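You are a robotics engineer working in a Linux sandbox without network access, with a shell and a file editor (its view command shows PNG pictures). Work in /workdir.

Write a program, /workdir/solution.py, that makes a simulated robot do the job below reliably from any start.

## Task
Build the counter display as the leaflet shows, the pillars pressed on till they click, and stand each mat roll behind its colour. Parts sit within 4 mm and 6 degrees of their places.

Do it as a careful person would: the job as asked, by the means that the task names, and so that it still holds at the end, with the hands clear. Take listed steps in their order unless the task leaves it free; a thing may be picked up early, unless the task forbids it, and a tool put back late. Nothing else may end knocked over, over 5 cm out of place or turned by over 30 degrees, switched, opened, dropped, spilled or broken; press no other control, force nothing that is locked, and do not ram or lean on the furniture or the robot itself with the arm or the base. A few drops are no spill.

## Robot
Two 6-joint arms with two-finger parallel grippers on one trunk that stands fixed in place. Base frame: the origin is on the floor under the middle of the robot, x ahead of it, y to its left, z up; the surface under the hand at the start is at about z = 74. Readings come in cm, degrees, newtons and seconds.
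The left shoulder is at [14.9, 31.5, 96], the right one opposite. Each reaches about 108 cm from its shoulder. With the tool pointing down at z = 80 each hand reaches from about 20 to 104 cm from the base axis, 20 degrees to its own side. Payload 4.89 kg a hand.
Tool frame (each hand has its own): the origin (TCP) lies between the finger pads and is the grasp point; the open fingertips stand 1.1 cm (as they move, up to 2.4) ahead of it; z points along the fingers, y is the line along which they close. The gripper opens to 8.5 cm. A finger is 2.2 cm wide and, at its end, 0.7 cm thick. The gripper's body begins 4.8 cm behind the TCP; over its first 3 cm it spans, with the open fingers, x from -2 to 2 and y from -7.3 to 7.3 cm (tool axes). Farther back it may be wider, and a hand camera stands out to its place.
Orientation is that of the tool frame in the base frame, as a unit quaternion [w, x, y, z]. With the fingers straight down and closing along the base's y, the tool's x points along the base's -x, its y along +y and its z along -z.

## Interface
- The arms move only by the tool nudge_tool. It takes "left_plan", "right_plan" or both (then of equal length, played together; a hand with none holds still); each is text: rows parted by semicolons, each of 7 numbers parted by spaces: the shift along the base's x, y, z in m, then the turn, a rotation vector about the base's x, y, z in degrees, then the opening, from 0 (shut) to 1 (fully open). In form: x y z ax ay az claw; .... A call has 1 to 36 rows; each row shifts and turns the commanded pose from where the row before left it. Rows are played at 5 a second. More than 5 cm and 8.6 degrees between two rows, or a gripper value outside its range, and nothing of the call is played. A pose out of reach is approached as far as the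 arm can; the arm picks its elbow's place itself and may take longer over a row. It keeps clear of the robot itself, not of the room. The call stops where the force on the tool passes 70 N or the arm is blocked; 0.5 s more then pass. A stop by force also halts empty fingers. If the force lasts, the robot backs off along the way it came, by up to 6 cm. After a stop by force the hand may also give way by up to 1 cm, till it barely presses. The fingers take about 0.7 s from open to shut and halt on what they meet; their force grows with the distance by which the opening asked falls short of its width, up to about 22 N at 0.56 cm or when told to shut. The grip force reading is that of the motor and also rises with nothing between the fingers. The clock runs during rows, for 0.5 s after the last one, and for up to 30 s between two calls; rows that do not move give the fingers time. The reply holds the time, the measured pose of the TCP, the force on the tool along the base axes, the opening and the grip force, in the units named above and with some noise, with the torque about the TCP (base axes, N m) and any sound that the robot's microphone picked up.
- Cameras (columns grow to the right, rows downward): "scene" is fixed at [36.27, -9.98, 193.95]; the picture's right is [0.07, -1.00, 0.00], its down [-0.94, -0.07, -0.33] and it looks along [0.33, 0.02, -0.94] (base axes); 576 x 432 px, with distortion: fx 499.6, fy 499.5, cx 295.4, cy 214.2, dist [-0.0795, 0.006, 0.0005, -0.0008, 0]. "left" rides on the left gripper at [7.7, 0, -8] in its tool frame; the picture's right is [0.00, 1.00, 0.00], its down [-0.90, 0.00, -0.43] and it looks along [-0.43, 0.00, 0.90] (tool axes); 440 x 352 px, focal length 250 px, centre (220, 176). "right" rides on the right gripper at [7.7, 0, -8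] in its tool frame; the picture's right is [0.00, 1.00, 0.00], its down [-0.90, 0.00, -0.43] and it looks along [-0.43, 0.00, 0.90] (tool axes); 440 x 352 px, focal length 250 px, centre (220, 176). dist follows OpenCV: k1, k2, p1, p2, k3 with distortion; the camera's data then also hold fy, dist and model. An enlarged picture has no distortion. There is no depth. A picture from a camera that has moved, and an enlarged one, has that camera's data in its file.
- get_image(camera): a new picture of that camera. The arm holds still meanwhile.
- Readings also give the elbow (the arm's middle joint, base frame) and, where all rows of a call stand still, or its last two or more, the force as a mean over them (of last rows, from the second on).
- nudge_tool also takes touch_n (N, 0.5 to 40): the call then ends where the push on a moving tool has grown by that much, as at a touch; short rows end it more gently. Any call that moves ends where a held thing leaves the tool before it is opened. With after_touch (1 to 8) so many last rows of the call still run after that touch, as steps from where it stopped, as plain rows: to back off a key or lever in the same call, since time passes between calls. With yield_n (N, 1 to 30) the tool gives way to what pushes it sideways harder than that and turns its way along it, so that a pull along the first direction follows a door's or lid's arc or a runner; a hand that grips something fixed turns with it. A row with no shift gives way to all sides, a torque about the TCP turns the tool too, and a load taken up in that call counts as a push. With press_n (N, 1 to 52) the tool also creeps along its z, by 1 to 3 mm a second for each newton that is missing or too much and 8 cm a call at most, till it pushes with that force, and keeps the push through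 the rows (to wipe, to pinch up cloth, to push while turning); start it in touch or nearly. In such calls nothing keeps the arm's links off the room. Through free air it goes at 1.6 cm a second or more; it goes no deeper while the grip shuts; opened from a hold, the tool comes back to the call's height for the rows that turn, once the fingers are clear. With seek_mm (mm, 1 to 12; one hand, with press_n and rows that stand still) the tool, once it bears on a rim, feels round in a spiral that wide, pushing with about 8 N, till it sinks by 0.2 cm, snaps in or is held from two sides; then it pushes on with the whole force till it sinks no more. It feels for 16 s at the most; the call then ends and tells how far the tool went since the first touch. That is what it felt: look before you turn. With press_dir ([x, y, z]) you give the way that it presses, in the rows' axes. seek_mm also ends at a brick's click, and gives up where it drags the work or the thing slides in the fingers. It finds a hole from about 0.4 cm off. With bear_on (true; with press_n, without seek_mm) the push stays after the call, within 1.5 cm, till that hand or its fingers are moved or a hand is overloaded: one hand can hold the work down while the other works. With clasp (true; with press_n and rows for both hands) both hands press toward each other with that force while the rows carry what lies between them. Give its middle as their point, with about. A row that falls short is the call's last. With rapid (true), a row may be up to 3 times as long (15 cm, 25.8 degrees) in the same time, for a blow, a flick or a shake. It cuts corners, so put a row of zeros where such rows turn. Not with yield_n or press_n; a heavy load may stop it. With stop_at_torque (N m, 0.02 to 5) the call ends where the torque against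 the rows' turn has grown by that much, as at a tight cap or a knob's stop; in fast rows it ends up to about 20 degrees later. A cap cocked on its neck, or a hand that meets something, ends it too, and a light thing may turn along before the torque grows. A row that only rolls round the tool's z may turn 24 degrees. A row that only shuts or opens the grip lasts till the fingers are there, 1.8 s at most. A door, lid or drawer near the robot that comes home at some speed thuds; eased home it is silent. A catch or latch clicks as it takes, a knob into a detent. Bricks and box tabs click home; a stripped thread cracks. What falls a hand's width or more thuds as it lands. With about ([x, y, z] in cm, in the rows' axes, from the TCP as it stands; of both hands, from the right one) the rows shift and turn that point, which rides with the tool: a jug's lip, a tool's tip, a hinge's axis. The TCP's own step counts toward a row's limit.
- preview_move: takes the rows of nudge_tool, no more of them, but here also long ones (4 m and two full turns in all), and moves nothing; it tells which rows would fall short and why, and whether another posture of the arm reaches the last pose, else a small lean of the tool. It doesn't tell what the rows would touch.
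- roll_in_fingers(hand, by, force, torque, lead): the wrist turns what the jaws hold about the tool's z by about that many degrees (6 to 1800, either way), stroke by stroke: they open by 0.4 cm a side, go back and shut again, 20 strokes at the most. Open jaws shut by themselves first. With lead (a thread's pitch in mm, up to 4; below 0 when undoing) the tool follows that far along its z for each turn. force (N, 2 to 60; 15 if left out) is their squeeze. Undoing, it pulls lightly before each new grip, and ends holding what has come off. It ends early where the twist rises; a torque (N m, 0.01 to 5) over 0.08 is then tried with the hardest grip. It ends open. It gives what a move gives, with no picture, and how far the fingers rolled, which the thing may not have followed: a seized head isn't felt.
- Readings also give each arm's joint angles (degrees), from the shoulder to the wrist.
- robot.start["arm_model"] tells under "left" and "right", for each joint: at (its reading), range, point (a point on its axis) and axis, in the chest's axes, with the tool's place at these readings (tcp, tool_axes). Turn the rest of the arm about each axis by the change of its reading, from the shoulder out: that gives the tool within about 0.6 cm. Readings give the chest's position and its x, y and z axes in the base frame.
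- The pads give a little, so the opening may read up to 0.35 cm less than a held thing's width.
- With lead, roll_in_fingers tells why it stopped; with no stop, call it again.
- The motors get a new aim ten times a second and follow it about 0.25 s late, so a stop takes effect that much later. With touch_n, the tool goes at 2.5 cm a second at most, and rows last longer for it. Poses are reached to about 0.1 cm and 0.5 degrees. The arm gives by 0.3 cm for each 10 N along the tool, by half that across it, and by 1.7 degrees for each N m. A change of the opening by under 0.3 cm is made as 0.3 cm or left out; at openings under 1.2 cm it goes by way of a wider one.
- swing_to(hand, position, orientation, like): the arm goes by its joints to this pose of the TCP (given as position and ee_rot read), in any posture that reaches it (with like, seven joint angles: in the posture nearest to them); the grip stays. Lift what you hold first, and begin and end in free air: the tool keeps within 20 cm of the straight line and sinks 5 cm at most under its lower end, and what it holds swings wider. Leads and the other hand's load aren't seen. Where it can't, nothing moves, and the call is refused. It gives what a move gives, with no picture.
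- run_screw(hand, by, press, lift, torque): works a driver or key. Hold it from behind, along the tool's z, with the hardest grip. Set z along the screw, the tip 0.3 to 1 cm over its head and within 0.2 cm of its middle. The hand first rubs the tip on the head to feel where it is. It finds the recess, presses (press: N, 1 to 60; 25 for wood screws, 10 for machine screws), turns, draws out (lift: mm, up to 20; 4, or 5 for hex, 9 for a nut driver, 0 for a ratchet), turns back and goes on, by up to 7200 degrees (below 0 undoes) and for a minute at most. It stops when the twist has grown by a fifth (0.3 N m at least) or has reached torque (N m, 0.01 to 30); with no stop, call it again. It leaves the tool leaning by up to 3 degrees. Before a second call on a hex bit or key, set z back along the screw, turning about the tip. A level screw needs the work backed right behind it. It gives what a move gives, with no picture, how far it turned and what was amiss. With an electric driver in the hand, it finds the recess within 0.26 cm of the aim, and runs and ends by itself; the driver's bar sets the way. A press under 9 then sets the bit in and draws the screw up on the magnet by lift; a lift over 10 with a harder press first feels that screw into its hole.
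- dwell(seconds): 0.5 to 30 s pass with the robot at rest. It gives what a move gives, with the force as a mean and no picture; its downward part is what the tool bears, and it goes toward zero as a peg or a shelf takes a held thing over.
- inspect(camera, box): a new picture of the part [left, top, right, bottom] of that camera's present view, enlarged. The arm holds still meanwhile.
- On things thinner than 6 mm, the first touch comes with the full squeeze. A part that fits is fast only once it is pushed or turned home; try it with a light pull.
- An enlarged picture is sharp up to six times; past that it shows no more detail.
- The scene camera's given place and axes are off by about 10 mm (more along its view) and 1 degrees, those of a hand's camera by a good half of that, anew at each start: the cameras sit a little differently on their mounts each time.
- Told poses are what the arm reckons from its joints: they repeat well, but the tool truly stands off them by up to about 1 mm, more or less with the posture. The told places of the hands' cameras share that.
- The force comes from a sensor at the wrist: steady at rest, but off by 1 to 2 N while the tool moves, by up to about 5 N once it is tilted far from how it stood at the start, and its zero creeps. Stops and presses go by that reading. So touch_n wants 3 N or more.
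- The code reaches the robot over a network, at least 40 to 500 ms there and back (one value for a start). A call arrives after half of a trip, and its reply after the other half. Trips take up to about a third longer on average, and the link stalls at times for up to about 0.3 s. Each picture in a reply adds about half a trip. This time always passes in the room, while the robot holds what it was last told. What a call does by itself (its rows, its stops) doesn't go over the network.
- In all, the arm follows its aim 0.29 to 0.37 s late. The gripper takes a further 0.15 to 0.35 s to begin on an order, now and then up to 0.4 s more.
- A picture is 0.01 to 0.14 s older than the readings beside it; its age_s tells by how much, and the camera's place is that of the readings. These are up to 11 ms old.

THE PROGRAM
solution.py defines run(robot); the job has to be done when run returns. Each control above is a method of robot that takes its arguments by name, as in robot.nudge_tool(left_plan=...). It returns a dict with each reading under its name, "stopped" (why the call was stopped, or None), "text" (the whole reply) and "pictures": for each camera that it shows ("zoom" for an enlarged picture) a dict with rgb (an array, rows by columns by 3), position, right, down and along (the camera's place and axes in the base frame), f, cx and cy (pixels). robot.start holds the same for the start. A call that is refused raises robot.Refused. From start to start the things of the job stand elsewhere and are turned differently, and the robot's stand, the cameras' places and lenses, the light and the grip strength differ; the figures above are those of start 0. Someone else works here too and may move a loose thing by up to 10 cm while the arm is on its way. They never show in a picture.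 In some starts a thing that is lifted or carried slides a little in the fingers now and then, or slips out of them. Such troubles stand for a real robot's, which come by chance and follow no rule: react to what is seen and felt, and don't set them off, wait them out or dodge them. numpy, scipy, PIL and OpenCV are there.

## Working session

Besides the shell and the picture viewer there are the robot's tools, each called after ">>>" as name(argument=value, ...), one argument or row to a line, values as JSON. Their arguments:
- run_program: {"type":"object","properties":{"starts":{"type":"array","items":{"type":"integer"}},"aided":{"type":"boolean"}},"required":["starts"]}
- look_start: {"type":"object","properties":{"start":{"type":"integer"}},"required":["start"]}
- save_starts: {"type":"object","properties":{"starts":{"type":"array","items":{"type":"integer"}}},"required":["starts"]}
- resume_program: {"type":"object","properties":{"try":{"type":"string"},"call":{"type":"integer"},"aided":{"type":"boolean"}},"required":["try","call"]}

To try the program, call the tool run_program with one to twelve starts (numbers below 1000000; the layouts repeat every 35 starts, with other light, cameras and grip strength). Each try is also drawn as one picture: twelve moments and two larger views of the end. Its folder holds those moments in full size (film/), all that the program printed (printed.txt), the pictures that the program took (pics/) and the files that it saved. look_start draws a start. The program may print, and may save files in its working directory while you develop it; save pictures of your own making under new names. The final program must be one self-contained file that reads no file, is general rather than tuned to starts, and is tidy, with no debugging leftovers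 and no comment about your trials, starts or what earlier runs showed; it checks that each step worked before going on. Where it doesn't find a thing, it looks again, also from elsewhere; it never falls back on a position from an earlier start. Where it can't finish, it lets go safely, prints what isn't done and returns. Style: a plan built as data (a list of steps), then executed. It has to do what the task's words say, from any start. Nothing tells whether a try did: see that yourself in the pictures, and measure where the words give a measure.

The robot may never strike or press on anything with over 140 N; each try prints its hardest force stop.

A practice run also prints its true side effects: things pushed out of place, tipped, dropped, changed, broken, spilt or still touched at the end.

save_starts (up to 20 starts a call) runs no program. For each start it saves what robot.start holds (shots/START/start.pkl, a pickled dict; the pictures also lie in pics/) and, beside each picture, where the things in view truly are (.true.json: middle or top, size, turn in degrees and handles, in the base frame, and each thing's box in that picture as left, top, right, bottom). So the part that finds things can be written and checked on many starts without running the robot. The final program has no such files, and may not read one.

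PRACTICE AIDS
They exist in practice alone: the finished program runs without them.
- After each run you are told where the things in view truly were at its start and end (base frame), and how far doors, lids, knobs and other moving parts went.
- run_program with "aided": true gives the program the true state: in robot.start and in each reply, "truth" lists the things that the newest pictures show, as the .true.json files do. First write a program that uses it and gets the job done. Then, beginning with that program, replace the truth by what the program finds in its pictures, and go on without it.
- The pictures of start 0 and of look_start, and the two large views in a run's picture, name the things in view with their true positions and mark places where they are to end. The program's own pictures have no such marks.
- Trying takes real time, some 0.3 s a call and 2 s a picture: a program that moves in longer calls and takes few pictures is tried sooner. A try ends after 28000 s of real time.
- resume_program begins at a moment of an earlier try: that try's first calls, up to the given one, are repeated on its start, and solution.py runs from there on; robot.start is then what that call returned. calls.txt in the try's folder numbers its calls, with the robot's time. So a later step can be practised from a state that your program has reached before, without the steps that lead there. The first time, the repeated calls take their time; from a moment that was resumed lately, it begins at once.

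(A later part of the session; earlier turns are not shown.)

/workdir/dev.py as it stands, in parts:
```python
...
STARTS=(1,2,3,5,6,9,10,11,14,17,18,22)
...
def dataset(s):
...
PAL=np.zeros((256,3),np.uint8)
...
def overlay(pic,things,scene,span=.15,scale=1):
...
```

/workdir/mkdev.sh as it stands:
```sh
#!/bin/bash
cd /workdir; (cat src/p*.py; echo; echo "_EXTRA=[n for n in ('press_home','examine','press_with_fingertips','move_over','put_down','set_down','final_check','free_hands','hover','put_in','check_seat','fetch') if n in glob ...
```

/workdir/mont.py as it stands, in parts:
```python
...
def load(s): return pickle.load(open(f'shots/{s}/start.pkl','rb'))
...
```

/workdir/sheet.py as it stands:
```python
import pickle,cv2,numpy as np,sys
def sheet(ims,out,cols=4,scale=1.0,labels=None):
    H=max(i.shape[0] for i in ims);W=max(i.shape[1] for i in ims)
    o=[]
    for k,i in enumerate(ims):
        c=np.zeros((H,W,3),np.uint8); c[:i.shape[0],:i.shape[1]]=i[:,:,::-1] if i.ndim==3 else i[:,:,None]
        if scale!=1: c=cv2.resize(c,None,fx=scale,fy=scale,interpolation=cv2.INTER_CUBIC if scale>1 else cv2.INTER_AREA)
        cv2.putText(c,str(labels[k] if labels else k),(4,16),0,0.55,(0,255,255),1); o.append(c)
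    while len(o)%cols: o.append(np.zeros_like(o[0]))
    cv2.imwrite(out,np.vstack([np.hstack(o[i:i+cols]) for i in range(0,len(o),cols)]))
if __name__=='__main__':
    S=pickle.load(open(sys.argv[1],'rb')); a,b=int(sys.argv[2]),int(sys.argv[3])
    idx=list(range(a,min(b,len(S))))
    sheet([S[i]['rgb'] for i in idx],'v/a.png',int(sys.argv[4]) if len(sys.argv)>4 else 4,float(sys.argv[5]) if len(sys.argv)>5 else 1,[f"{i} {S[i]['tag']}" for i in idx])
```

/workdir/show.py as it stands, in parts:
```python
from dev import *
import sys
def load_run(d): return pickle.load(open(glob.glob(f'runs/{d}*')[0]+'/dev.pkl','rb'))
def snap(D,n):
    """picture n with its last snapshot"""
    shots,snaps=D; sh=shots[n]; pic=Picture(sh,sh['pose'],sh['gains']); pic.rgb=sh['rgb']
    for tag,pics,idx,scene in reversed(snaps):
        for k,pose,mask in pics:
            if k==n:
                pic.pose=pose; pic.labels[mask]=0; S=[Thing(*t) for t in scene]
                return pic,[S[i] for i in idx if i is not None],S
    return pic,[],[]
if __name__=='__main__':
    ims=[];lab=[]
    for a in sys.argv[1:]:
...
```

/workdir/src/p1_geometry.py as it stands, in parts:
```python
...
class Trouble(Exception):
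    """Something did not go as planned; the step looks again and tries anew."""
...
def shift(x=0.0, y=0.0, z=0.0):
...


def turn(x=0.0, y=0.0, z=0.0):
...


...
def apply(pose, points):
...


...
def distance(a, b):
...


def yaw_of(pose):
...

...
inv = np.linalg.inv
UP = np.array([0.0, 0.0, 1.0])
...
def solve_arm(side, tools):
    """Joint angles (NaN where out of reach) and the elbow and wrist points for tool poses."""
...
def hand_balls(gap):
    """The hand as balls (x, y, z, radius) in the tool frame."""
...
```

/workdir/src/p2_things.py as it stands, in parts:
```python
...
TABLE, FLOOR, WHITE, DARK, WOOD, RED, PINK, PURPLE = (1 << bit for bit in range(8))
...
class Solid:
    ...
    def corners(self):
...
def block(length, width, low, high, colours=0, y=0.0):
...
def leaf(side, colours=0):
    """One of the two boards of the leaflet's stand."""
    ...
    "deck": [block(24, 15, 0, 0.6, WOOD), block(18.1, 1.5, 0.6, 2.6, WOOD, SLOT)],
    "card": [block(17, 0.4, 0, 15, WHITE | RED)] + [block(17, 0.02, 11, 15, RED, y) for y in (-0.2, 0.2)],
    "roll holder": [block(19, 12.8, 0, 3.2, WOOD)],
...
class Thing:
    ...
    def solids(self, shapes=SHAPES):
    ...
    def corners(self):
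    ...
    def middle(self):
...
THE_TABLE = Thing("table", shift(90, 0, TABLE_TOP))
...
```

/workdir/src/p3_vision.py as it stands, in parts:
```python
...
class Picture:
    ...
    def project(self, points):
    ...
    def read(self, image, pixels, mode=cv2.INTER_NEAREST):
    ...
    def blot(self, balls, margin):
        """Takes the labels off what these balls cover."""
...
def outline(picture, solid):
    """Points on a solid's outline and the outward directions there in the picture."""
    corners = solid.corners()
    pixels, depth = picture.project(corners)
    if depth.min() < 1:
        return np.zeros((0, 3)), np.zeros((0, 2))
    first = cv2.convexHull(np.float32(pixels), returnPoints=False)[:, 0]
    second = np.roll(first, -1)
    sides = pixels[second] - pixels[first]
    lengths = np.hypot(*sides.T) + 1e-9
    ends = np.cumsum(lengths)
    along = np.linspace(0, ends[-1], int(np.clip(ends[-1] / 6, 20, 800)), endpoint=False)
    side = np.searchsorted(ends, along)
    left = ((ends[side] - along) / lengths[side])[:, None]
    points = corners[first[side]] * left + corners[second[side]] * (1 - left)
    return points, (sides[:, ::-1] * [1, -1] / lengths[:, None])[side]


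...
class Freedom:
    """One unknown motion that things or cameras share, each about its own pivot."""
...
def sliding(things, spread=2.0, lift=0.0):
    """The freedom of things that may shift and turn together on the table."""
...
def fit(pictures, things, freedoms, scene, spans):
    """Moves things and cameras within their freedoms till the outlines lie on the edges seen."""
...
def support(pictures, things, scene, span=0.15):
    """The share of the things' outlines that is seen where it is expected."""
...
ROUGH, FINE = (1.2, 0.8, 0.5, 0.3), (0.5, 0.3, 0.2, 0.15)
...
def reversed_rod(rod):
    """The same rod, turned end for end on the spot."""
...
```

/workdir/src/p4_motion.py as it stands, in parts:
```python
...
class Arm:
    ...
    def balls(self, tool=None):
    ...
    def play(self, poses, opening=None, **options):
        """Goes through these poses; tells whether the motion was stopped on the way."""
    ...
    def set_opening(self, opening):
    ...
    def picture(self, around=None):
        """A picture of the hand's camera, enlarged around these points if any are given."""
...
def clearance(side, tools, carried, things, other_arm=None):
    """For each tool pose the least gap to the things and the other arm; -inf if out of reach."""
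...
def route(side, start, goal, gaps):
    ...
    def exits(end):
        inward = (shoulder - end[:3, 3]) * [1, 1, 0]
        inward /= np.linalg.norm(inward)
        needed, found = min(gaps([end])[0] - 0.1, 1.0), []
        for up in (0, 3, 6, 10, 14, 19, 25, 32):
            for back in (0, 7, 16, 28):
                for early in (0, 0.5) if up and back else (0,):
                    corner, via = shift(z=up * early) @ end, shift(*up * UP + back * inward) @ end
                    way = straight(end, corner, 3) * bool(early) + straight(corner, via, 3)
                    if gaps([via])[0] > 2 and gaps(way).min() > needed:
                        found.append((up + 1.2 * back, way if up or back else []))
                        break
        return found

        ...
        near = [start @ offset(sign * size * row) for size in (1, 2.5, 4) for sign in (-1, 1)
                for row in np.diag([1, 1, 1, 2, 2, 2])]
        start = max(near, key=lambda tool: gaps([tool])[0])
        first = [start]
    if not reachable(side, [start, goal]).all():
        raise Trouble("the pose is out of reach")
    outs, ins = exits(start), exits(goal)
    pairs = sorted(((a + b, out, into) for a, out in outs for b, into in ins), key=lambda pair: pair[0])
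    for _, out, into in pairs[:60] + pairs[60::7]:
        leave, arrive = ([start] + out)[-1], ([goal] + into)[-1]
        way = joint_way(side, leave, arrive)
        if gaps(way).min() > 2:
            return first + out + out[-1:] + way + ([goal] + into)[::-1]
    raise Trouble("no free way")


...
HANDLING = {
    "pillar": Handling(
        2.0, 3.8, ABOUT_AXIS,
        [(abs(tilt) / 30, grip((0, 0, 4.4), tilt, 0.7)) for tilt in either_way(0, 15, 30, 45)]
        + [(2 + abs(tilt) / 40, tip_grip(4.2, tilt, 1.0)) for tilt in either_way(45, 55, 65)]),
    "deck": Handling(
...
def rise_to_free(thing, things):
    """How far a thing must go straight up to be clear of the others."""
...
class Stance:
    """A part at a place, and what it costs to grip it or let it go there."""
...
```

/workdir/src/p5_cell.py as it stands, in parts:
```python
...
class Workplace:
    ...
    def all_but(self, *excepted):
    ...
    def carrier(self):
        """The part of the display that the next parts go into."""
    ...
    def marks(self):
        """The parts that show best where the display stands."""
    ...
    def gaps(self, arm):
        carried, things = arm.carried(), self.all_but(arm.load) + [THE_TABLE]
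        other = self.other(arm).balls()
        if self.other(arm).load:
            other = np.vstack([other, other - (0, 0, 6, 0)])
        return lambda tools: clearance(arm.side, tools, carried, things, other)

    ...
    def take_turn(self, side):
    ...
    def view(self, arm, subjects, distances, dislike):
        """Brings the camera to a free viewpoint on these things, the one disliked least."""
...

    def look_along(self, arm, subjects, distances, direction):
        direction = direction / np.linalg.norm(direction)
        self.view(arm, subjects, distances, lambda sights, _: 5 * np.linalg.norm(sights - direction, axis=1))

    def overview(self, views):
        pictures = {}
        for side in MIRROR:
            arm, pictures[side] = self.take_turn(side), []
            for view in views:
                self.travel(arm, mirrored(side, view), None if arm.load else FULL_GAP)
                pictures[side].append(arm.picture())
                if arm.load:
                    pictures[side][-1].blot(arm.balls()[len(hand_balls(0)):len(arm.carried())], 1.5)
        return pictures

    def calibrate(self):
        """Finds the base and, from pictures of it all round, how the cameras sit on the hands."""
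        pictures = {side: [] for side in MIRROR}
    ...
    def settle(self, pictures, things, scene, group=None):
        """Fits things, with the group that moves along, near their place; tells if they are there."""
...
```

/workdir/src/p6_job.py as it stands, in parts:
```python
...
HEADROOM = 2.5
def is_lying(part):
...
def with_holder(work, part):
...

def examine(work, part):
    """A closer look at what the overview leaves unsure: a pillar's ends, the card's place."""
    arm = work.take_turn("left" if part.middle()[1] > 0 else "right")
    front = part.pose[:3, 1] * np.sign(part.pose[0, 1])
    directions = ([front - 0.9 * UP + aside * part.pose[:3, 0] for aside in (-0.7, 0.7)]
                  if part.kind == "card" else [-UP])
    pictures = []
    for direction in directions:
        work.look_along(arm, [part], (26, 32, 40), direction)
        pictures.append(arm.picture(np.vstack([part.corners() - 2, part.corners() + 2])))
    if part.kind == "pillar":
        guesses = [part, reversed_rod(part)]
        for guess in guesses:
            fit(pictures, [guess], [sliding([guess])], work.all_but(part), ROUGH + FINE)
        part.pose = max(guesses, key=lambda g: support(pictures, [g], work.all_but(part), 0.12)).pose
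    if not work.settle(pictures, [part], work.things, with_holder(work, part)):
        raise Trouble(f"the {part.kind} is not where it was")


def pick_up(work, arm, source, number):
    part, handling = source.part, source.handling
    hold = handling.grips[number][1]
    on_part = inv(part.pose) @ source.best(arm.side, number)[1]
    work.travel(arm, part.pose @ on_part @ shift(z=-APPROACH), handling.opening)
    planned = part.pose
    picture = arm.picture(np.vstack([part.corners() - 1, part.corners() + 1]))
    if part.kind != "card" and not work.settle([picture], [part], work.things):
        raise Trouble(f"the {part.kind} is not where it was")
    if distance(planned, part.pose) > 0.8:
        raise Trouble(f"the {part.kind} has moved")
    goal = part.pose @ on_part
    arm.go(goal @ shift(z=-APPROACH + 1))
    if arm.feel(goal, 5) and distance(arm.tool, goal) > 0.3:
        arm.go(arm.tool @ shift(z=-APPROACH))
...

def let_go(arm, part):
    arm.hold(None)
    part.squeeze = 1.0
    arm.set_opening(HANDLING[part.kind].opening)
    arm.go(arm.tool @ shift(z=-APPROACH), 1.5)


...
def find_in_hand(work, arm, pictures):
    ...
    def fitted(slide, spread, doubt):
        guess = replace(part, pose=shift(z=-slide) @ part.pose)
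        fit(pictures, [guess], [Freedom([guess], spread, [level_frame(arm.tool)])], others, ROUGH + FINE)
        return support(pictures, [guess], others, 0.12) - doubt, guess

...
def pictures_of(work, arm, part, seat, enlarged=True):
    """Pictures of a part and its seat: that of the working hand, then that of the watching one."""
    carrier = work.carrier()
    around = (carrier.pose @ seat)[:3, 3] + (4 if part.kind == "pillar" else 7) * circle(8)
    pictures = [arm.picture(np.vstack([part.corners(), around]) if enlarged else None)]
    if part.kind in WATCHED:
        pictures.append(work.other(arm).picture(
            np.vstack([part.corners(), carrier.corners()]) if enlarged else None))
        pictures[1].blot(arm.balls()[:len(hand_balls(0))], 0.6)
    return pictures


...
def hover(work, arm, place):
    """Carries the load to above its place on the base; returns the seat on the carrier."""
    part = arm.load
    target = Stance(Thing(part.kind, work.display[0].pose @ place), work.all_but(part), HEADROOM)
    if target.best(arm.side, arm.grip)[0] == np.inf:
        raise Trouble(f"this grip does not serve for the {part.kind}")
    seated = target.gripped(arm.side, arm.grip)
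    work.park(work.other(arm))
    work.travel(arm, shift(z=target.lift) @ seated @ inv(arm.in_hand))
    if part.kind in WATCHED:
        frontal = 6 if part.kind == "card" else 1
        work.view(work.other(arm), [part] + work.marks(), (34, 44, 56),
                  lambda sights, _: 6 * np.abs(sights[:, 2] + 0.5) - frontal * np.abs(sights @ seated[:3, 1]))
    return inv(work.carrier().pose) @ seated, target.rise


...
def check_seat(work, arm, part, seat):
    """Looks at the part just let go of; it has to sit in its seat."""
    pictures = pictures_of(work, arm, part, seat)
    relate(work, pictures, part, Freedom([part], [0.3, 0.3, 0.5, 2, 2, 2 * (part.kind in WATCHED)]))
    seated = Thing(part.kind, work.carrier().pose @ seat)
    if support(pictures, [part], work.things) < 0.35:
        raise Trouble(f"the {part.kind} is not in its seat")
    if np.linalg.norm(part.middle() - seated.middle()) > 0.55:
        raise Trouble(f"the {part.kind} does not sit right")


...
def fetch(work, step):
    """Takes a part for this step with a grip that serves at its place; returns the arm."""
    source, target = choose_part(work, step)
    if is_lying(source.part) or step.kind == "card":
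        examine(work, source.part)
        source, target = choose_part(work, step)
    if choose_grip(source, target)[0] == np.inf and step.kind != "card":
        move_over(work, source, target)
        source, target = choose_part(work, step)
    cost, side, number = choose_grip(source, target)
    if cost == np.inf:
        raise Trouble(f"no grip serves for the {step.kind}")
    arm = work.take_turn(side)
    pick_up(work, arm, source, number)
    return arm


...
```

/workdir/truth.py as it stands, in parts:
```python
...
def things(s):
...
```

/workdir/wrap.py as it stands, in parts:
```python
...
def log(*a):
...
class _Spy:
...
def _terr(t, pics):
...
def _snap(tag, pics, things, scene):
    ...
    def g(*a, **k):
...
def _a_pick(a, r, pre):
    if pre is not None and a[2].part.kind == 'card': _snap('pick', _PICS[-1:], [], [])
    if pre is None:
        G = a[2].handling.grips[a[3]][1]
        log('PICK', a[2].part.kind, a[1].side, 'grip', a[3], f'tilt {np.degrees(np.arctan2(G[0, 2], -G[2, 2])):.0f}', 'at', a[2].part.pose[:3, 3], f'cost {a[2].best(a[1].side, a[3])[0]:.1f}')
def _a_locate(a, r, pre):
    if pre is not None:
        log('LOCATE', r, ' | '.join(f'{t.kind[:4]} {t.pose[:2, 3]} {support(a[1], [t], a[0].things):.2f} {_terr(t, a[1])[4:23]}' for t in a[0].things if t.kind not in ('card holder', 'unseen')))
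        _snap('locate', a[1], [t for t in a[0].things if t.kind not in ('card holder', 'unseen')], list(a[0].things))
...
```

View /workdir/runs/017_start0/film.png

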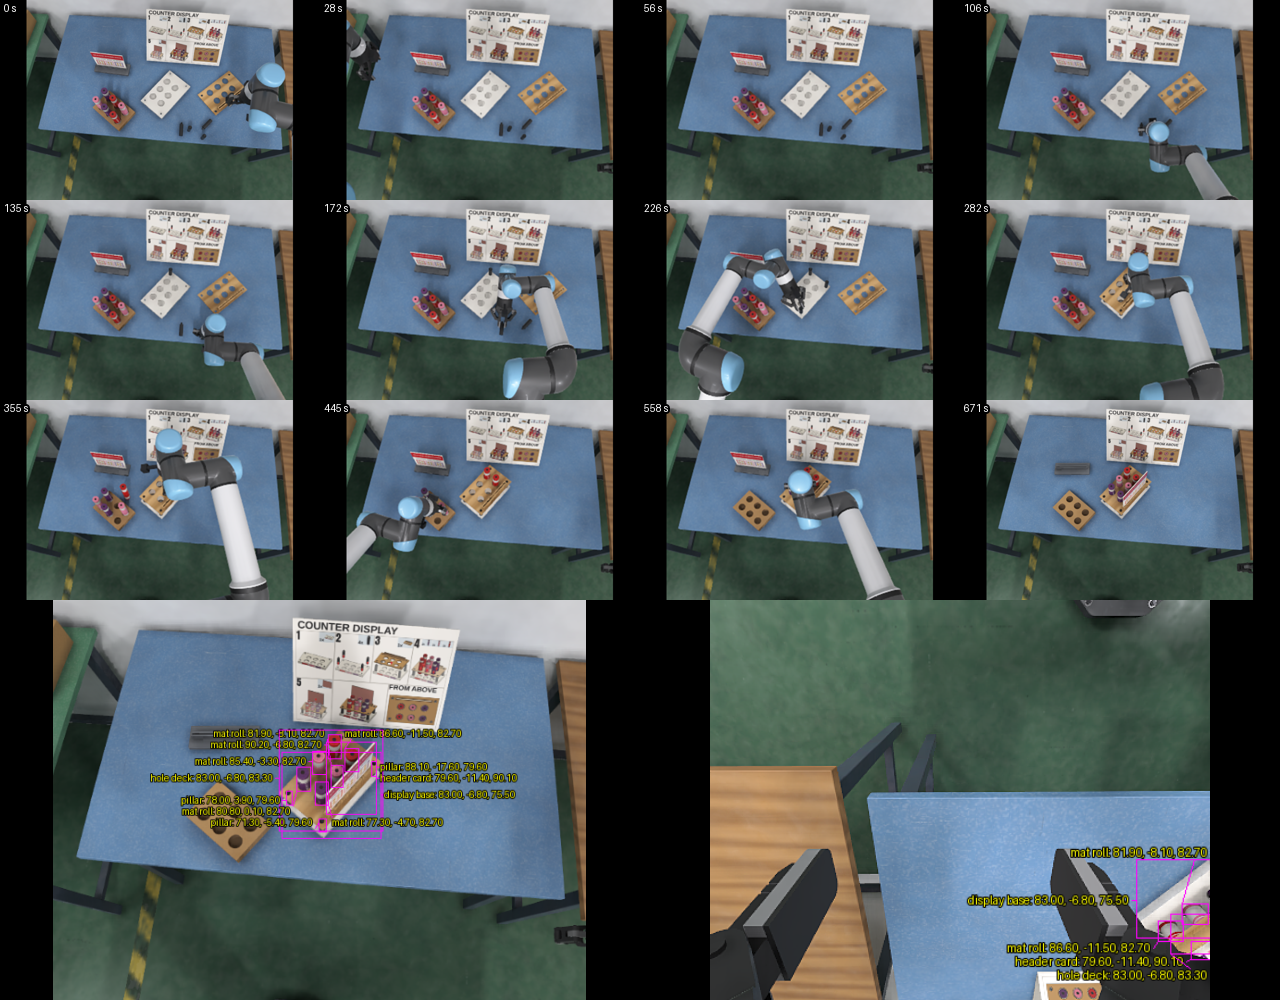

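```bash
cd /workdir; for s in 0 6; do grep -A100 "STEP the header" runs/017_start$s/log.txt | cut -c1-1300; done; grep -B6 -A3 "!!" runs/017_start0/log.txt | cut -c1-200
```

```text
 571.1 #245 STEP the header card in its slot
 586.9 #250    settle card True pic 66 moved [-.24 .16 0] sup 0.59 err [-.31 .08 0] yaw 2.0 tilt 0.0/0
 586.9 #250   examine -> 
 586.9 #250   PICK card left grip 49 tilt -40 at [96.09 25.08 75.60] cost 1.4
 596.4 #254    . l 5 None   p [95.96, 25.69, 89.55] F [-1.1, -0.1, 1.4] gap 3.99
 610.5 #261   sight True pic 69 inhand [-.12 .04 .21] [.10 .47 -.21] sup 0.50 carrier [.13 -.05] -0.15 sup 0.93 err [.11 .01 -.03] yaw -0.0 tilt 0.4/0 | err [.10 -.03 0] yaw -0.1
 617.2 #263   . l 6    p [79.08, -11.04, 96.61] F [-0.5, -0.9, 1.0] gap 0.42
 620.7 #267   CHECK pic 71 off [.07 -.01 -.10] [-.08 -.44 -.07] sup 0.38 carrier 0.95 err [.15 -.04 -.10] yaw -0.1 tilt 0.5/0
 663.8 #281  LOCATE True base [82.97 -6.81] 0.76 [-.03 -.01 0] yaw - | pill [94.73 -8.36] 0.21 [-.07 -.06 -.05] ti | pill [87.99 -17.56] 0.56 [-.11 .04 -.05] til | pill [77.95 3.93] 0.49 [-.05 .03 -.05] til | pill [71.21 -5.27] 0.60 [-.09 .13 -.05] til | deck [82.97 -6.81] 0.95 [-.03 -.01 0] yaw - | red  [90.13 -6.85] 0.67 [-.07 -.05 0] tilt  | red  [86.70 -11.53] 0.58 [.10 -.03 0] tilt 0 | pink [85.45 -3.43] 0.74 [.05 -.13 0] tilt 0 | pink [82.03 -8.10] 0.66 [.13 0 0] tilt 0.0/ | purp [80.77 0] 0.75 [-.03 -.10 0] tilt  | purp [77.35 -4.68] 0.72 [.05 .02 0] tilt 0. | card [79.60 -11.41] 0.59 [0 -.01 0] yaw -0.2 | roll [71.16 19.74] 0.97 [.06 -.06 0] tilt 0 | leaf [112.97 -15.09] 0.88 
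 663.8 #281 free_hands -> 
 671.0 #282 END real 373s cpu 70s pics 79
 443.2 #207 STEP the header card in its slot
 451.5 #211    settle card True pic 55 moved [-.34 .19 0] sup 0.54 err [-.50 .11 0] yaw 2.7 tilt 0.0/0
 451.5 #211   examine -> 
 451.5 #211   PICK card left grip 48 tilt 40 at [93.10 23.51 75.60] cost 0.7
 461.0 #215    . l 5 None   p [93.24, 24.04, 89.59] F [-0.5, -0.2, 0.4] gap 4.05
 477.6 #222   sight True pic 58 inhand [0 .01 .28] [-.14 -.03 .13] sup 0.40 carrier [.05 -.01] 0.11 sup 0.87 err [.03 -.03 -.15] yaw -0.2 tilt 0.1/0 | err [.10 -.05 0] yaw 0.2
 481.3 #225   sight True pic 60 inhand [-.06 -.01 -.01] [-.18 .23 .14] sup 0.48 carrier [0 .05] -0.19 sup 0.87 err [.11 .07 -.10] yaw 0.3 tilt 0.5/0 | err [.11 0 0] yaw 0.0
 487.5 #227   . l 6    p [78.47, -16.53, 96.64] F [-0.2, -0.6, -0.6] gap 0.4
 490.8 #231   CHECK pic 62 off [.02 .03 -.08] [-1.91 -.23 .89] sup 0.41 carrier 0.88 err [.08 -.11 -.09] yaw 0.8 tilt 1.9/3
 534.9 #245  LOCATE True base [77.94 -10.85] 0.64 [.04 -.05 0] yaw -0 | pill [86.93 -3.11] 0.58 [.03 -.01 -.05] til | pill [89.29 -14.26] 0.38 [-.01 -.06 -.05] ti | pill [66.58 -7.43] 0.64 [-.02 -.03 -.05] ti | pill [68.95 -18.58] 0.55 [.05 -.08 -.05] til | deck [77.94 -10.85] 0.88 [.04 .05 0] yaw -0. | red  [83.94 -11.21] 0.62 [.04 -.01 0] tilt 0 | pink [78.27 -12.41] 0.65 [.17 -.11 0] tilt 0 | red  [82.74 -5.53] 0.67 [.04 -.03 0] tilt 0 | purp [72.60 -13.61] 0.59 [.10 -.11 0] tilt 0 | pink [77.07 -6.74] 0.65 [-.03 -.04 0] tilt  | purp [71.39 -7.94] 0.65 [.09 -.14 0] tilt 0 | card [79.12 -16.42] 0.30 [.02 -.32 0] yaw -0 | roll [75.39 12.17] 0.96 [-.01 -.03 0] tilt  | leaf [112.33 -17.41] 0.53 
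 534.9 #245 free_hands -> 
 541.9 #246 END real 313s cpu 60s pics 70
 307.9 #130   . r 6    p [89.95, -6.8, 88.95] F [-0.1, 0.2, 2.2] gap 2.74
 311.4 #133   CHECK pic 38 off [.34 -.05 -.13] [0 -.86 .04] sup 0.84 carrier 0.97 err [.16 -.02 -.13] tilt 0.9/0
 311.4 #133 STEP the back red roll
 311.4 #133   PICK red roll right grip 7 tilt 20 at [73.51 18.10 74.60] cost 0.3
 316.0 #135    settle red roll True pic 39 moved [-.04 -.04 0] sup 0.82 err [-.03 -.04 0] tilt 0.0/0
 321.2 #137    . r 5 None   p [73.71, 17.66, 89.63] F [2.3, -0.4, 0.1] gap 4.71
 325.9 #140     !! travel Trouble no free way
 335.7 #144    . r 4    p [79.75, 13.92, 89.06] F [0.3, -0.5, 1.9] gap 2.7
 339.1 #146   set_down -> 
 339.1 #146  put_down -> 
```

```bash
cd /workdir && ls runs | head -80 | tr '\n' ' '; ls shots | tr '\n' ' '; cat > t17.py <<'E'
from dev import *
ims=[];lab=[]
for s in STARTS:
    P,T=dataset(s)
    q=[t for t in T if t['name']=='leaflet']
    if not q: continue
    L=Thing('leaflet',shift(*q[0]['centre'][:2],74)@turn(z=q[0]['yaw']))
    best=None
    for sg in (0,180):
        B=L.pose@turn(z=sg)@leaf(-1).pose
        if B[0,1]<0: continue
        c=apply(B,[(-21,0,14.1),(21,0,14.1),(21,0,-14.1),(-21,0,-14.1)])
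        for p in P:
            u,d=p.project(c); low=p.project(apply(B,[(14,0,-7),(20,0,-13),(7,0,-1)]))[0]
            if (low>0).all() and (low<p.size).all() and d.min()>5:
                a=cv2.contourArea(np.float32(u))
                if best is None or a>best[0]: best=(a,p,u)
    if best:
        H=cv2.getPerspectiveTransform(np.float32(best[2]),np.float32([(0,0),(420,0),(420,282),(0,282)]))
        ims.append(cv2.warpPerspective(best[1].rgb,H,(420,282),flags=cv2.INTER_CUBIC)); lab.append(str(s))
sheet(ims,'v/a.png',3,1,lab)
E
python3 t17.py
```

```text
002_start14 004_start0 005_start0 006_start21 007_start8 008_start1 008_start10 008_start11 008_start14 008_start17 008_start18 008_start2 008_start22 008_start3 008_start5 008_start6 008_start9 009_start6 010_start0 010_start6 011_start0 012_start0 013_start0 013_start6 014_start0 014_start6 015_start0 015_start6 016_start0 016_start6 017_start0 017_start6 0 1 10 11 12 13 14 15 16 17 18 19 2 20 21 22 23 24 3 4 5 6 7 8 9 
```

View /workdir/v/a.png

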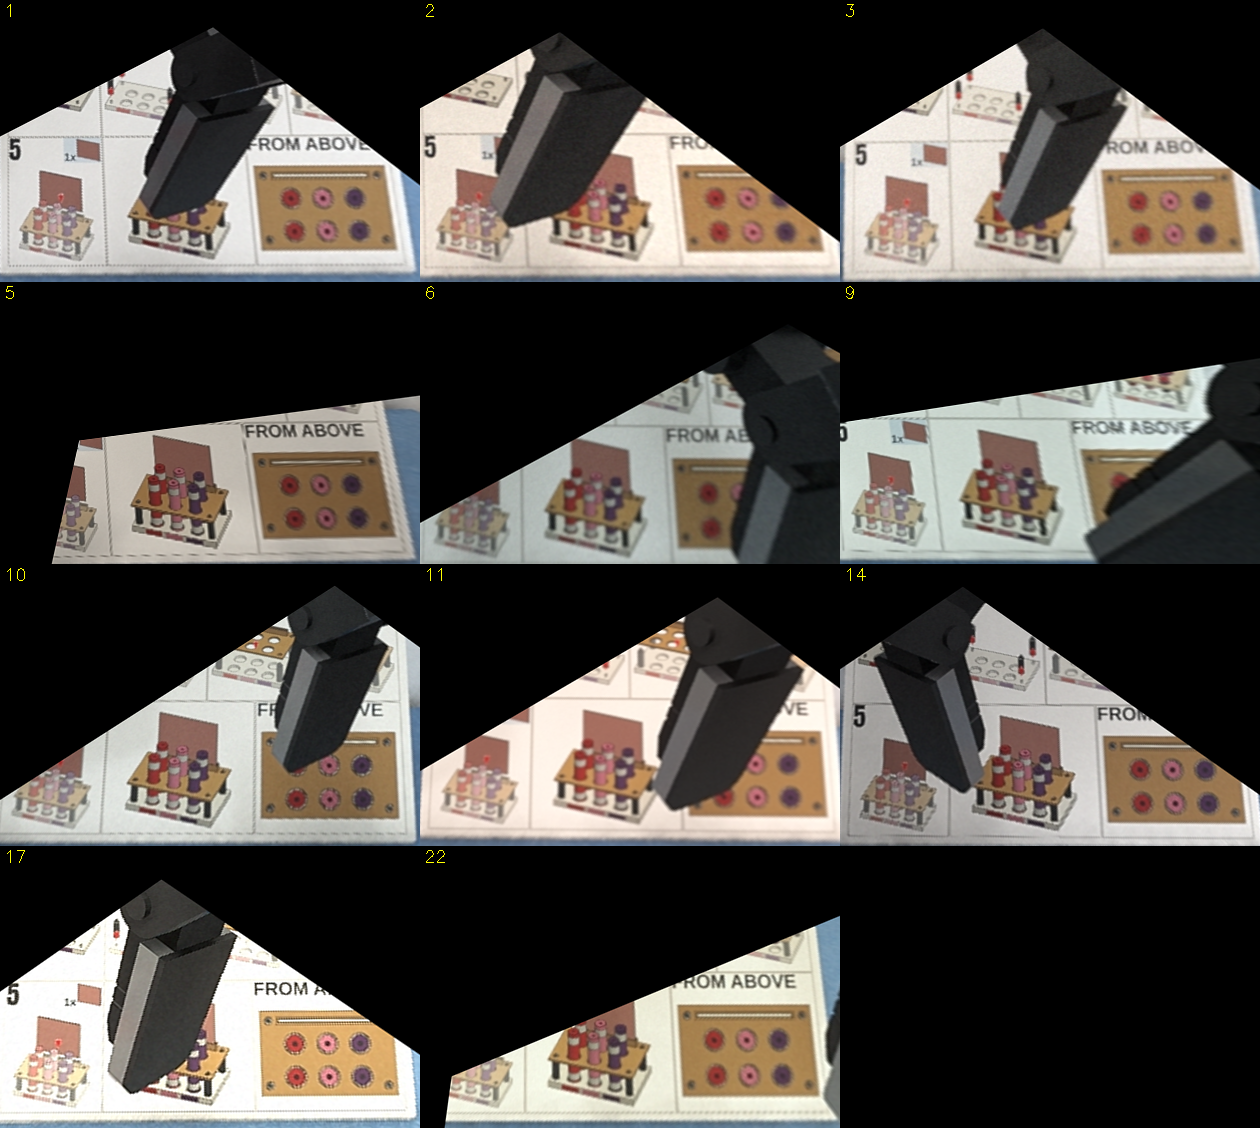

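```bash
cd /workdir && cat > t18.py <<'E'
from dev import *
ims=[];lab=[]
for s in STARTS:
    P,T=dataset(s)
    q=[t for t in T if t['name']=='display base'][0]
    B=shift(*q['centre'][:2],74)@turn(z=q['yaw'])
    c=apply(B,[(-13,-7.5,3),(13,-7.5,3),(13,-7.5,-1),(-13,-7.5,-1)]); best=None
    for p in P:
        u,d=p.project(c)
        if (u>0).all() and (u<p.size).all() and d.min()>5 and apply(inv(B),p.pose[:3,3])[1]<-7.5:
            a=cv2.contourArea(np.float32(u))
            if best is None or a>best[0]: best=(a,p,u)
    if best:
        H=cv2.getPerspectiveTransform(np.float32(best[2]),np.float32([(0,0),(416,0),(416,100),(0,100)]))
        ims.append(cv2.warpPerspective(best[1].rgb,H,(416,100),flags=cv2.INTER_CUBIC)); lab.append(f"{s} yaw {q['yaw']}")
sheet(ims,'v/a.png',3,1,lab)
E
python3 t18.py
```

```text
(no output)
```

View /workdir/v/a.png

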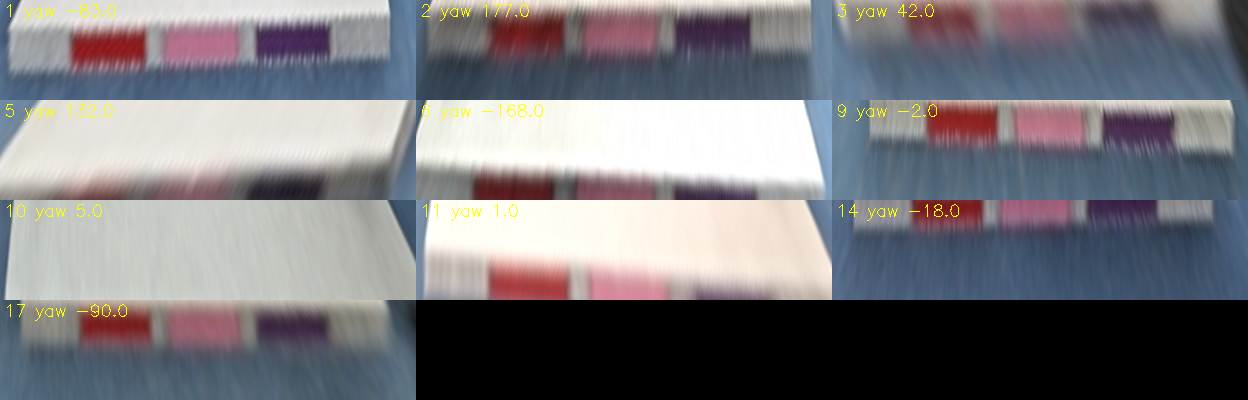

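```bash
cd /workdir && cat > t19.py <<'E'
from show import *
ims=[];lab=[]
for run in ('017_start0','017_start6'):
  D=load_run(run); best={}
  for n,sh in enumerate(D[0]):
    q=[t for t in (sh['truth'] or []) if t['name']=='header card']
    if not q: continue
    q=q[0]; B=shift(*q['centre'])@turn(z=q['yaw']); pic=snap(D,n)[0]
    sg=np.sign(apply(inv(B),pic.pose[:3,3])[1])
    c=apply(B,[(9*sg,0,8),(-9*sg,0,8),(-9*sg,0,-8),(9*sg,0,-8)]); u,d=pic.project(c)
    if (u>-20).all() and (u<pic.size+20).all() and d.min()>5:
        best.setdefault(sg,[]).append((cv2.contourArea(np.float32(u)),n,pic,u))
  for sg in best:
    for a,n,pic,u in sorted(best[sg],key=lambda x:-x[0])[:2]:
        H=cv2.getPerspectiveTransform(np.float32(u),np.float32([(0,0),(306,0),(306,272),(0,272)]))
        ims.append(cv2.warpPerspective(pic.rgb,H,(306,272),flags=cv2.INTER_CUBIC)); lab.append(f"{run[4:]} {n} {'front' if sg<0 else 'back'}")
sheet(ims,'v/a.png',4,1,lab)
import json
print([ (s,[t['yaw'] for t in json.load(open(glob.glob(f'shots/{s}/**/*scene*.true.json',recursive=True)[0])) if t['name']=='header card']) for s in range(25)])
E
python3 t19.py
```

```text
Traceback (most recent call last):
  File "/workdir/t19.py", line 19, in <module>
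    print([ (s,[t['yaw'] for t in json.load(open(glob.glob(f'shots/{s}/**/*scene*.true.json',recursive=True)[0])) if t['name']=='header card']) for s in range(25)])
                                                                                                                     ~^^^^^^^^
TypeError: string indices must be integers, not 'str'
```

View /workdir/v/a.png

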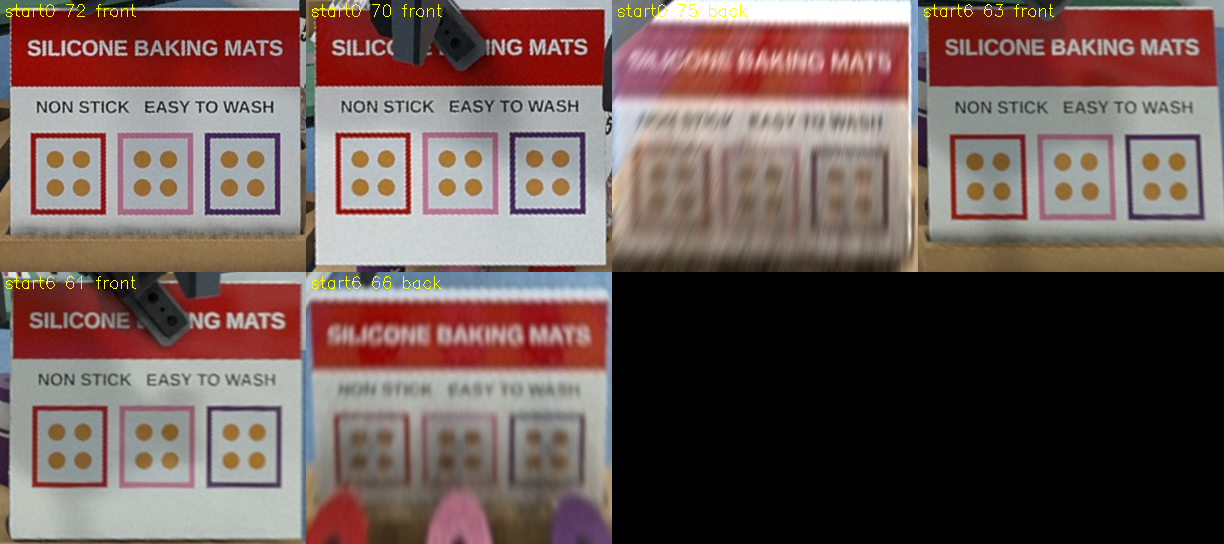

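```bash
cd /workdir && python3 show.py 017_start6 55 56 57 60 61 63
```

```text
(no output)
```

View /workdir/v/a.png

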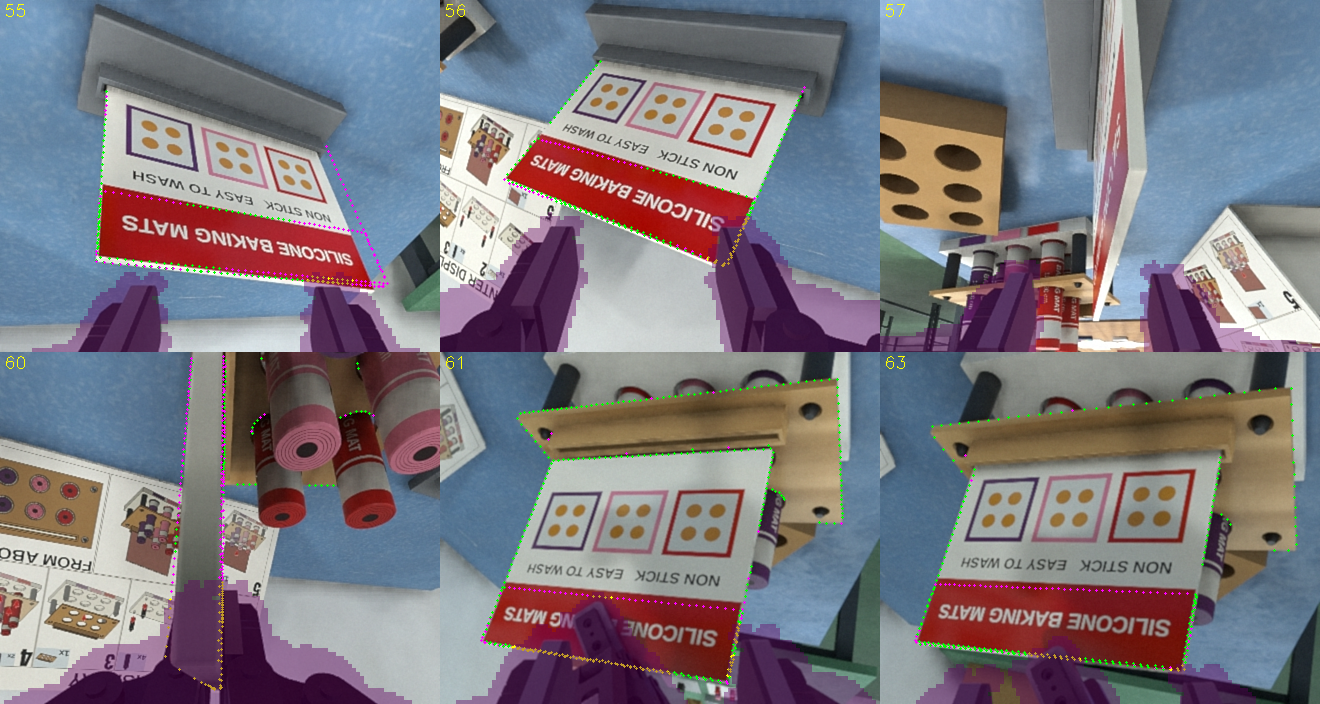

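```bash
cd /workdir && python3 - <<'E'
p='src/p2_things.py'; s=open(p).read()
s=s.replace("[block(17, 0.02, 11, 15, RED, y) for y in (-0.2, 0.2)]","[block(17, 0.02, 10.5, 15, RED, y) for y in (-0.2, 0.2)]")
open(p,'w').write(s)
p='src/p3_vision.py'; s=open(p).read()
s=s.replace("""    pixels, depth = picture.project(corners)
    if depth.min() < 1:
        return""","""    pixels, depth = picture.project(corners)
    if depth.min() < 1 or min(cv2.minAreaRect(np.float32(pixels))[1]) < 3:
        return""")
open(p,'w').write(s)
E
cat > t20.py <<'E'
from show import *
def tr(sh,name): return [t for t in sh['truth'] if t['name']==name][0]
ims=[];lab=[]
for run,sets in (('017_start0',((66,67),(68,),(69,70),(71,72))),('017_start6',((55,56),(57,),(58,59),(60,61),(62,63)))):
  D=load_run(run)
  for k,ns in enumerate(sets):
    got=[snap(D,n) for n in ns]; P=[g[0] for g in got]; S=got[0][2] if k!=1 else S
    c=[t for t in S if t.kind=='card'][0]; q=tr(D[0][ns[-1]],'header card')
    if k<2: fit(P,[c],[sliding([c])],S,(1,.7)+FINE)
    else: fit(P,[c],[Freedom([c],[.3,.3,.3,2,2,2],[shift(*c.middle())])],S,FINE)
    print(ns,c.middle()-q['centre'],f"yaw {(yaw_of(c.pose)-q['yaw']+90)%180-90:.1f} tilt {np.degrees(np.arccos(c.pose[2,2])):.1f}/{q['tilt']}",[round(support([p],[c],S),2) for p in P])
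    if ns[0] in(68,57,60,69): ims+=[overlay(P[0],[c],S),PAL[P[0].labels]]; lab+=[str(ns[0]),'']
sheet(ims,'v/a.png',4,.75,lab)
E
python3 t20.py
```

```text
(66, 67) [0.09 0.07 0.  ] yaw -0.7 tilt 0.0/0 [np.float64(0.8), np.float64(0.52)]
(68,) [ 0.07 -0.14  0.  ] yaw -0.4 tilt 0.0/0 [np.float64(0.59)]
(69, 70) [ 0.14  0.03 -0.03] yaw 0.6 tilt 1.2/0 [np.float64(0.25), np.float64(0.81)]
(71, 72) [ 0.15 -0.04 -0.02] yaw -0.1 tilt 0.3/0 [np.float64(0.18), np.float64(0.79)]
(55, 56) [0.   0.04 0.  ] yaw -0.8 tilt 0.0/0 [np.float64(0.78), np.float64(0.51)]
(57,) [-0.03 -0.07  0.  ] yaw -0.4 tilt 0.0/0 [np.float64(0.33)]
(58, 59) [ 0.06 -0.03 -0.07] yaw 0.0 tilt 0.3/0 [np.float64(0.41), np.float64(0.73)]
(60, 61) [ 0.13  0.06 -0.02] yaw 0.5 tilt 0.4/0 [np.float64(0.57), np.float64(0.76)]
(62, 63) [ 0.06 -0.03 -0.02] yaw 1.2 tilt 1.9/3 [np.float64(0.1), np.float64(0.73)]
```

View /workdir/v/a.png

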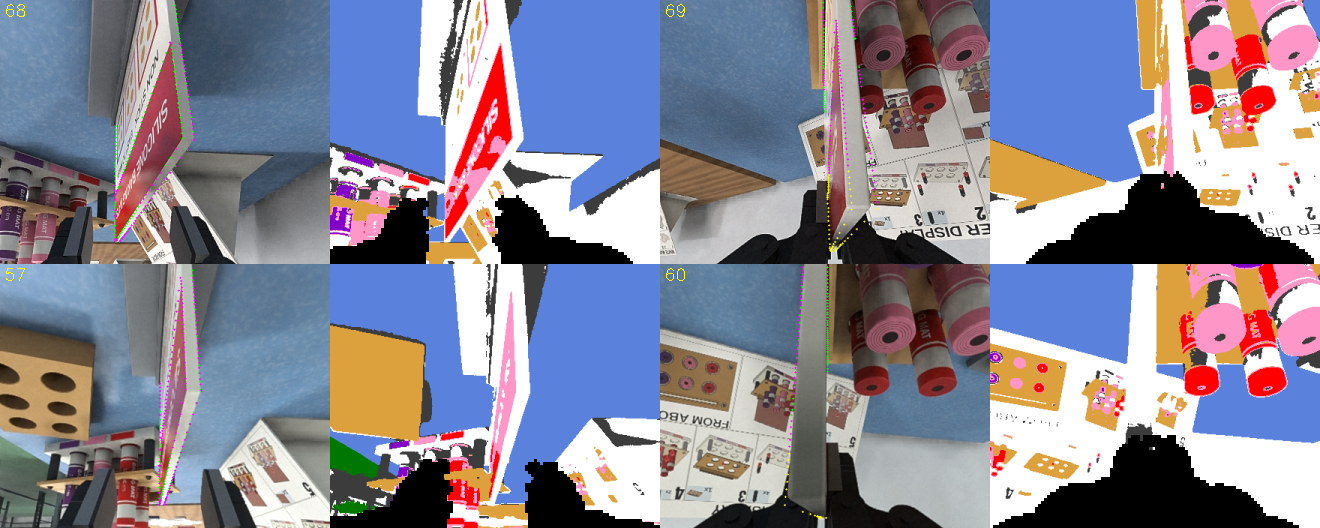

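```bash
cd /workdir && cat > t21.py <<'E'
from show import *
D=load_run('017_start0'); pic,T,S=snap(D,39); p=T[0]; O=[t for t in S if t is not p]
src=Stance(p,O); c,tool=src.best('right',7); print(c,tool[:3,3],solve_arm('right',tool)[0],src.rise,rise_to_free(p,O))
for h in (0,4,8,12,16,20): print(h,solve_arm('right',shift(z=h)@tool)[0])
base=S[0]; tg=Stance(Thing(p.kind,base.pose@shift(-5.8,1.6,1.2)),O,HEADROOM); c,t2=tg.best('right',7); print(c,t2[:3,3],solve_arm('right',t2)[0],tg.lift)
for h in (0,10,14,18,22): print(h,solve_arm('right',shift(z=h)@t2)[0])
ih=inv(HANDLING[p.kind].grips[7][1]); car=np.vstack([hand_balls(2.7)]+[s.balls() for s in Thing(p.kind,ih).solids()[:2]])
g=lambda t: clearance('right',t,car,O+[THE_TABLE])
print([round(g([shift(z=h)@tool])[0],1) for h in range(4,24,2)],[round(g([shift(z=h)@t2])[0],1) for h in range(10,30,2)])
E
python3 t21.py
```

```text
0.313454390648426 [73.03 17.99 89.62] [[ 35.58  55.12  51.26 124.52  98.58  24.5 ]] 4.0 4.0
0 [[ 35.58  55.12  51.26 124.52  98.58  24.5 ]]
4 [[ 35.58  53.39  48.52 120.05  98.58  24.5 ]]
8 [[ 35.58  52.17  44.88 115.19  98.58  24.5 ]]
12 [[ 35.58  51.56  40.15 109.84  98.58  24.5 ]]
16 [[ 35.58  51.77  33.92 103.82  98.58  24.5 ]]
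20 [[35.58 53.27 25.2  96.6  98.58 24.5 ]]
0.007463640583647169 [ 86.27 -11.57  90.22] [[ 12.09  47.12  65.98 133.07  91.09   2.99]] 11.0
0 [[ 12.09  47.12  65.98 133.07  91.09   2.99]]
10 [[ 12.09  42.61  58.78 121.35  91.09   2.99]]
14 [[ 12.09  41.62  54.57 116.16  91.09   2.99]]
18 [[ 12.09  41.21  49.41 110.59  91.09   2.99]]
22 [[ 12.09  41.53  43.01 104.51  91.09   2.99]]
[np.float64(1.4), np.float64(2.1), np.float64(2.1), np.float64(2.1), np.float64(2.1), np.float64(2.1), np.float64(2.6), np.float64(4.0), np.float64(4.0), np.float64(4.0)] [np.float64(1.7), np.float64(2.1), np.float64(2.1), np.float64(2.6), np.float64(4.0), np.float64(4.0), np.float64(4.0), np.float64(4.0), np.float64(4.0), np.float64(4.0)]
```

```bash
cd /workdir && python3 - <<'E'
p='src/p4_motion.py'; s=open(p).read()
s=s.replace("""                    if gaps([via])[0] > 2 and gaps(way).min() > needed:
                        found.append((up + 1.2 * back, way if up or back else []))
""","""                    room = gaps([via])[0]
                    if room > 2 and gaps(way).min() > needed:
                        found.append((up + 1.2 * back + 25 * (room < 2.8), way if up or back else []))
""")
s=s.replace("for _, out, into in pairs[:60] + pairs[60::7]:","for _, out, into in pairs:")
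open(p,'w').write(s)

p='src/p6_job.py'; s=open(p).read()
old=s[s.index("def examine(work, part):"):s.index("def pick_up(")]
new='''def examine(work, pillar):
    """A closer look at a lying pillar, to tell at which end its peg is."""
    arm = work.take_turn("left" if pillar.middle()[1] > 0 else "right")
    work.view(arm, [pillar], (26, 32, 40), lambda sights, _: 5 * np.linalg.norm(sights + UP, axis=1))
    pictures = [arm.picture(np.vstack([pillar.corners() - 2, pillar.corners() + 2]))]
    guesses, others = [pillar, reversed_rod(pillar)], work.all_but(pillar)
    for guess in guesses:
        fit(pictures, [guess], [sliding([guess])], others, ROUGH + FINE)
    pillar.pose = max(guesses, key=lambda guess: support(pictures, [guess], others, 0.12)).pose
    if not work.settle(pictures, [pillar], work.things):
        raise Trouble("the pillar is not where it was")


def watch(work, arm, things):
    """Brings the other hand's camera to where it sees what this hand handles, and these things."""
    face, weight = things[0].pose[:3, 1], 6 if things[0].kind == "card" else 1
    work.view(work.other(arm), things, (34, 44, 56),
              lambda sights, _: 6 * np.abs(sights[:, 2] + 0.5) - weight * np.abs(sights @ face))


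def watcher_picture(work, arm, around):
    picture = work.other(arm).picture(around)
    picture.blot(arm.balls()[:len(hand_balls(0))], 0.6)
    return picture


'''
s=s.replace(old,new)
old=s[s.index("    picture = arm.picture(np.vstack([part.corners() - 1"):s.index("        raise Trouble(f\"the {part.kind} is not where it was\")\n    if distance(planned")]
new='''    around = np.vstack([part.corners() - 1, part.corners() + 1])
    if part.kind == "card":
        watch(work, arm, [part])
        picture = watcher_picture(work, arm, around)
    else:
        picture = arm.picture(around)
    if not work.settle([picture], [part], work.things, with_holder(work, part)):
'''
s=s.replace(old,new)
s=s.replace('''    part.squeeze = 1.0
    arm.set_opening(HANDLING''','''    part.squeeze = 1.0
    arm.play([arm.tool] * 3, HANDLING[part.kind].width + 0.4)
    arm.set_opening(HANDLING''')
s=s.replace('''def let_go(arm, part):
''','''def let_go(arm, part):
    """Eases the grip, so that the part settles between the pads, then opens and backs off."""
''')
old=s[s.index("        pictures.append(work.other(arm).picture(\n"):s.index("    return pictures\n\n\ndef relate")]
s=s.replace(old,'''        both = np.vstack([part.corners(), carrier.corners()])
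        pictures.append(watcher_picture(work, arm, both if enlarged else None))
''')
old=s[s.index("        frontal = 6 if"):s.index("    return inv(work.carrier().pose) @ seated")]
s=s.replace(old,"        watch(work, arm, [part] + work.marks())\n")
s=s.replace("return support(pictures, [guess], others, 0.12) - doubt, guess","return max(support([p], [guess], others, 0.12) for p in pictures) - doubt, guess")
s=s.replace("    if support(pictures, [part], work.things) < 0.35:","    if max(support([picture], [part], work.things) for picture in pictures) < 0.35:")
s=s.replace("""    if is_lying(source.part) or step.kind == "card":""","""    if step.kind == "pillar" and is_lying(source.part):""")
open(p,'w').write(s)

p='src/p5_cell.py'; s=open(p).read()
old=s[s.index("    def look_along("):s.index("    def overview(")]
s=s.replace(old,"")
s=s.replace("""        if self.other(arm).load:
            other = np.vstack([other, other - (0, 0, 6, 0)])
""","""        other = np.vstack([other, other - (0, 0, 6, 0)])
""")
open(p,'w').write(s)
p='wrap.py'; s=open(p).read()
s=s.replace("    if pre is not None and a[2].part.kind == 'card': _snap('pick', _PICS[-1:], [], [])\n","")
s=s.replace("""log('LOCATE', r, ' | '.join(f'{t.kind[:4]} {t.pose[:2, 3]} {support(a[1], [t], a[0].things):.2f} {_terr(t, a[1])[4:23]}' for t""","""log('LOCATE', r, ' '.join(f'{t.kind[:4]}{"*" * (t in a[0].display)} {support(a[1], [t], a[0].things):.2f}' + (' ' + _terr(t, a[1])[4:].split(']')[0] + ']' if max([0] + [abs(float(v)) for v in _terr(t, a[1])[5:].split(']')[0].split()]) > .3 else '') for t""")
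open(p,'w').write(s)
E
./mkdev.sh
```

```text
(no output)
```

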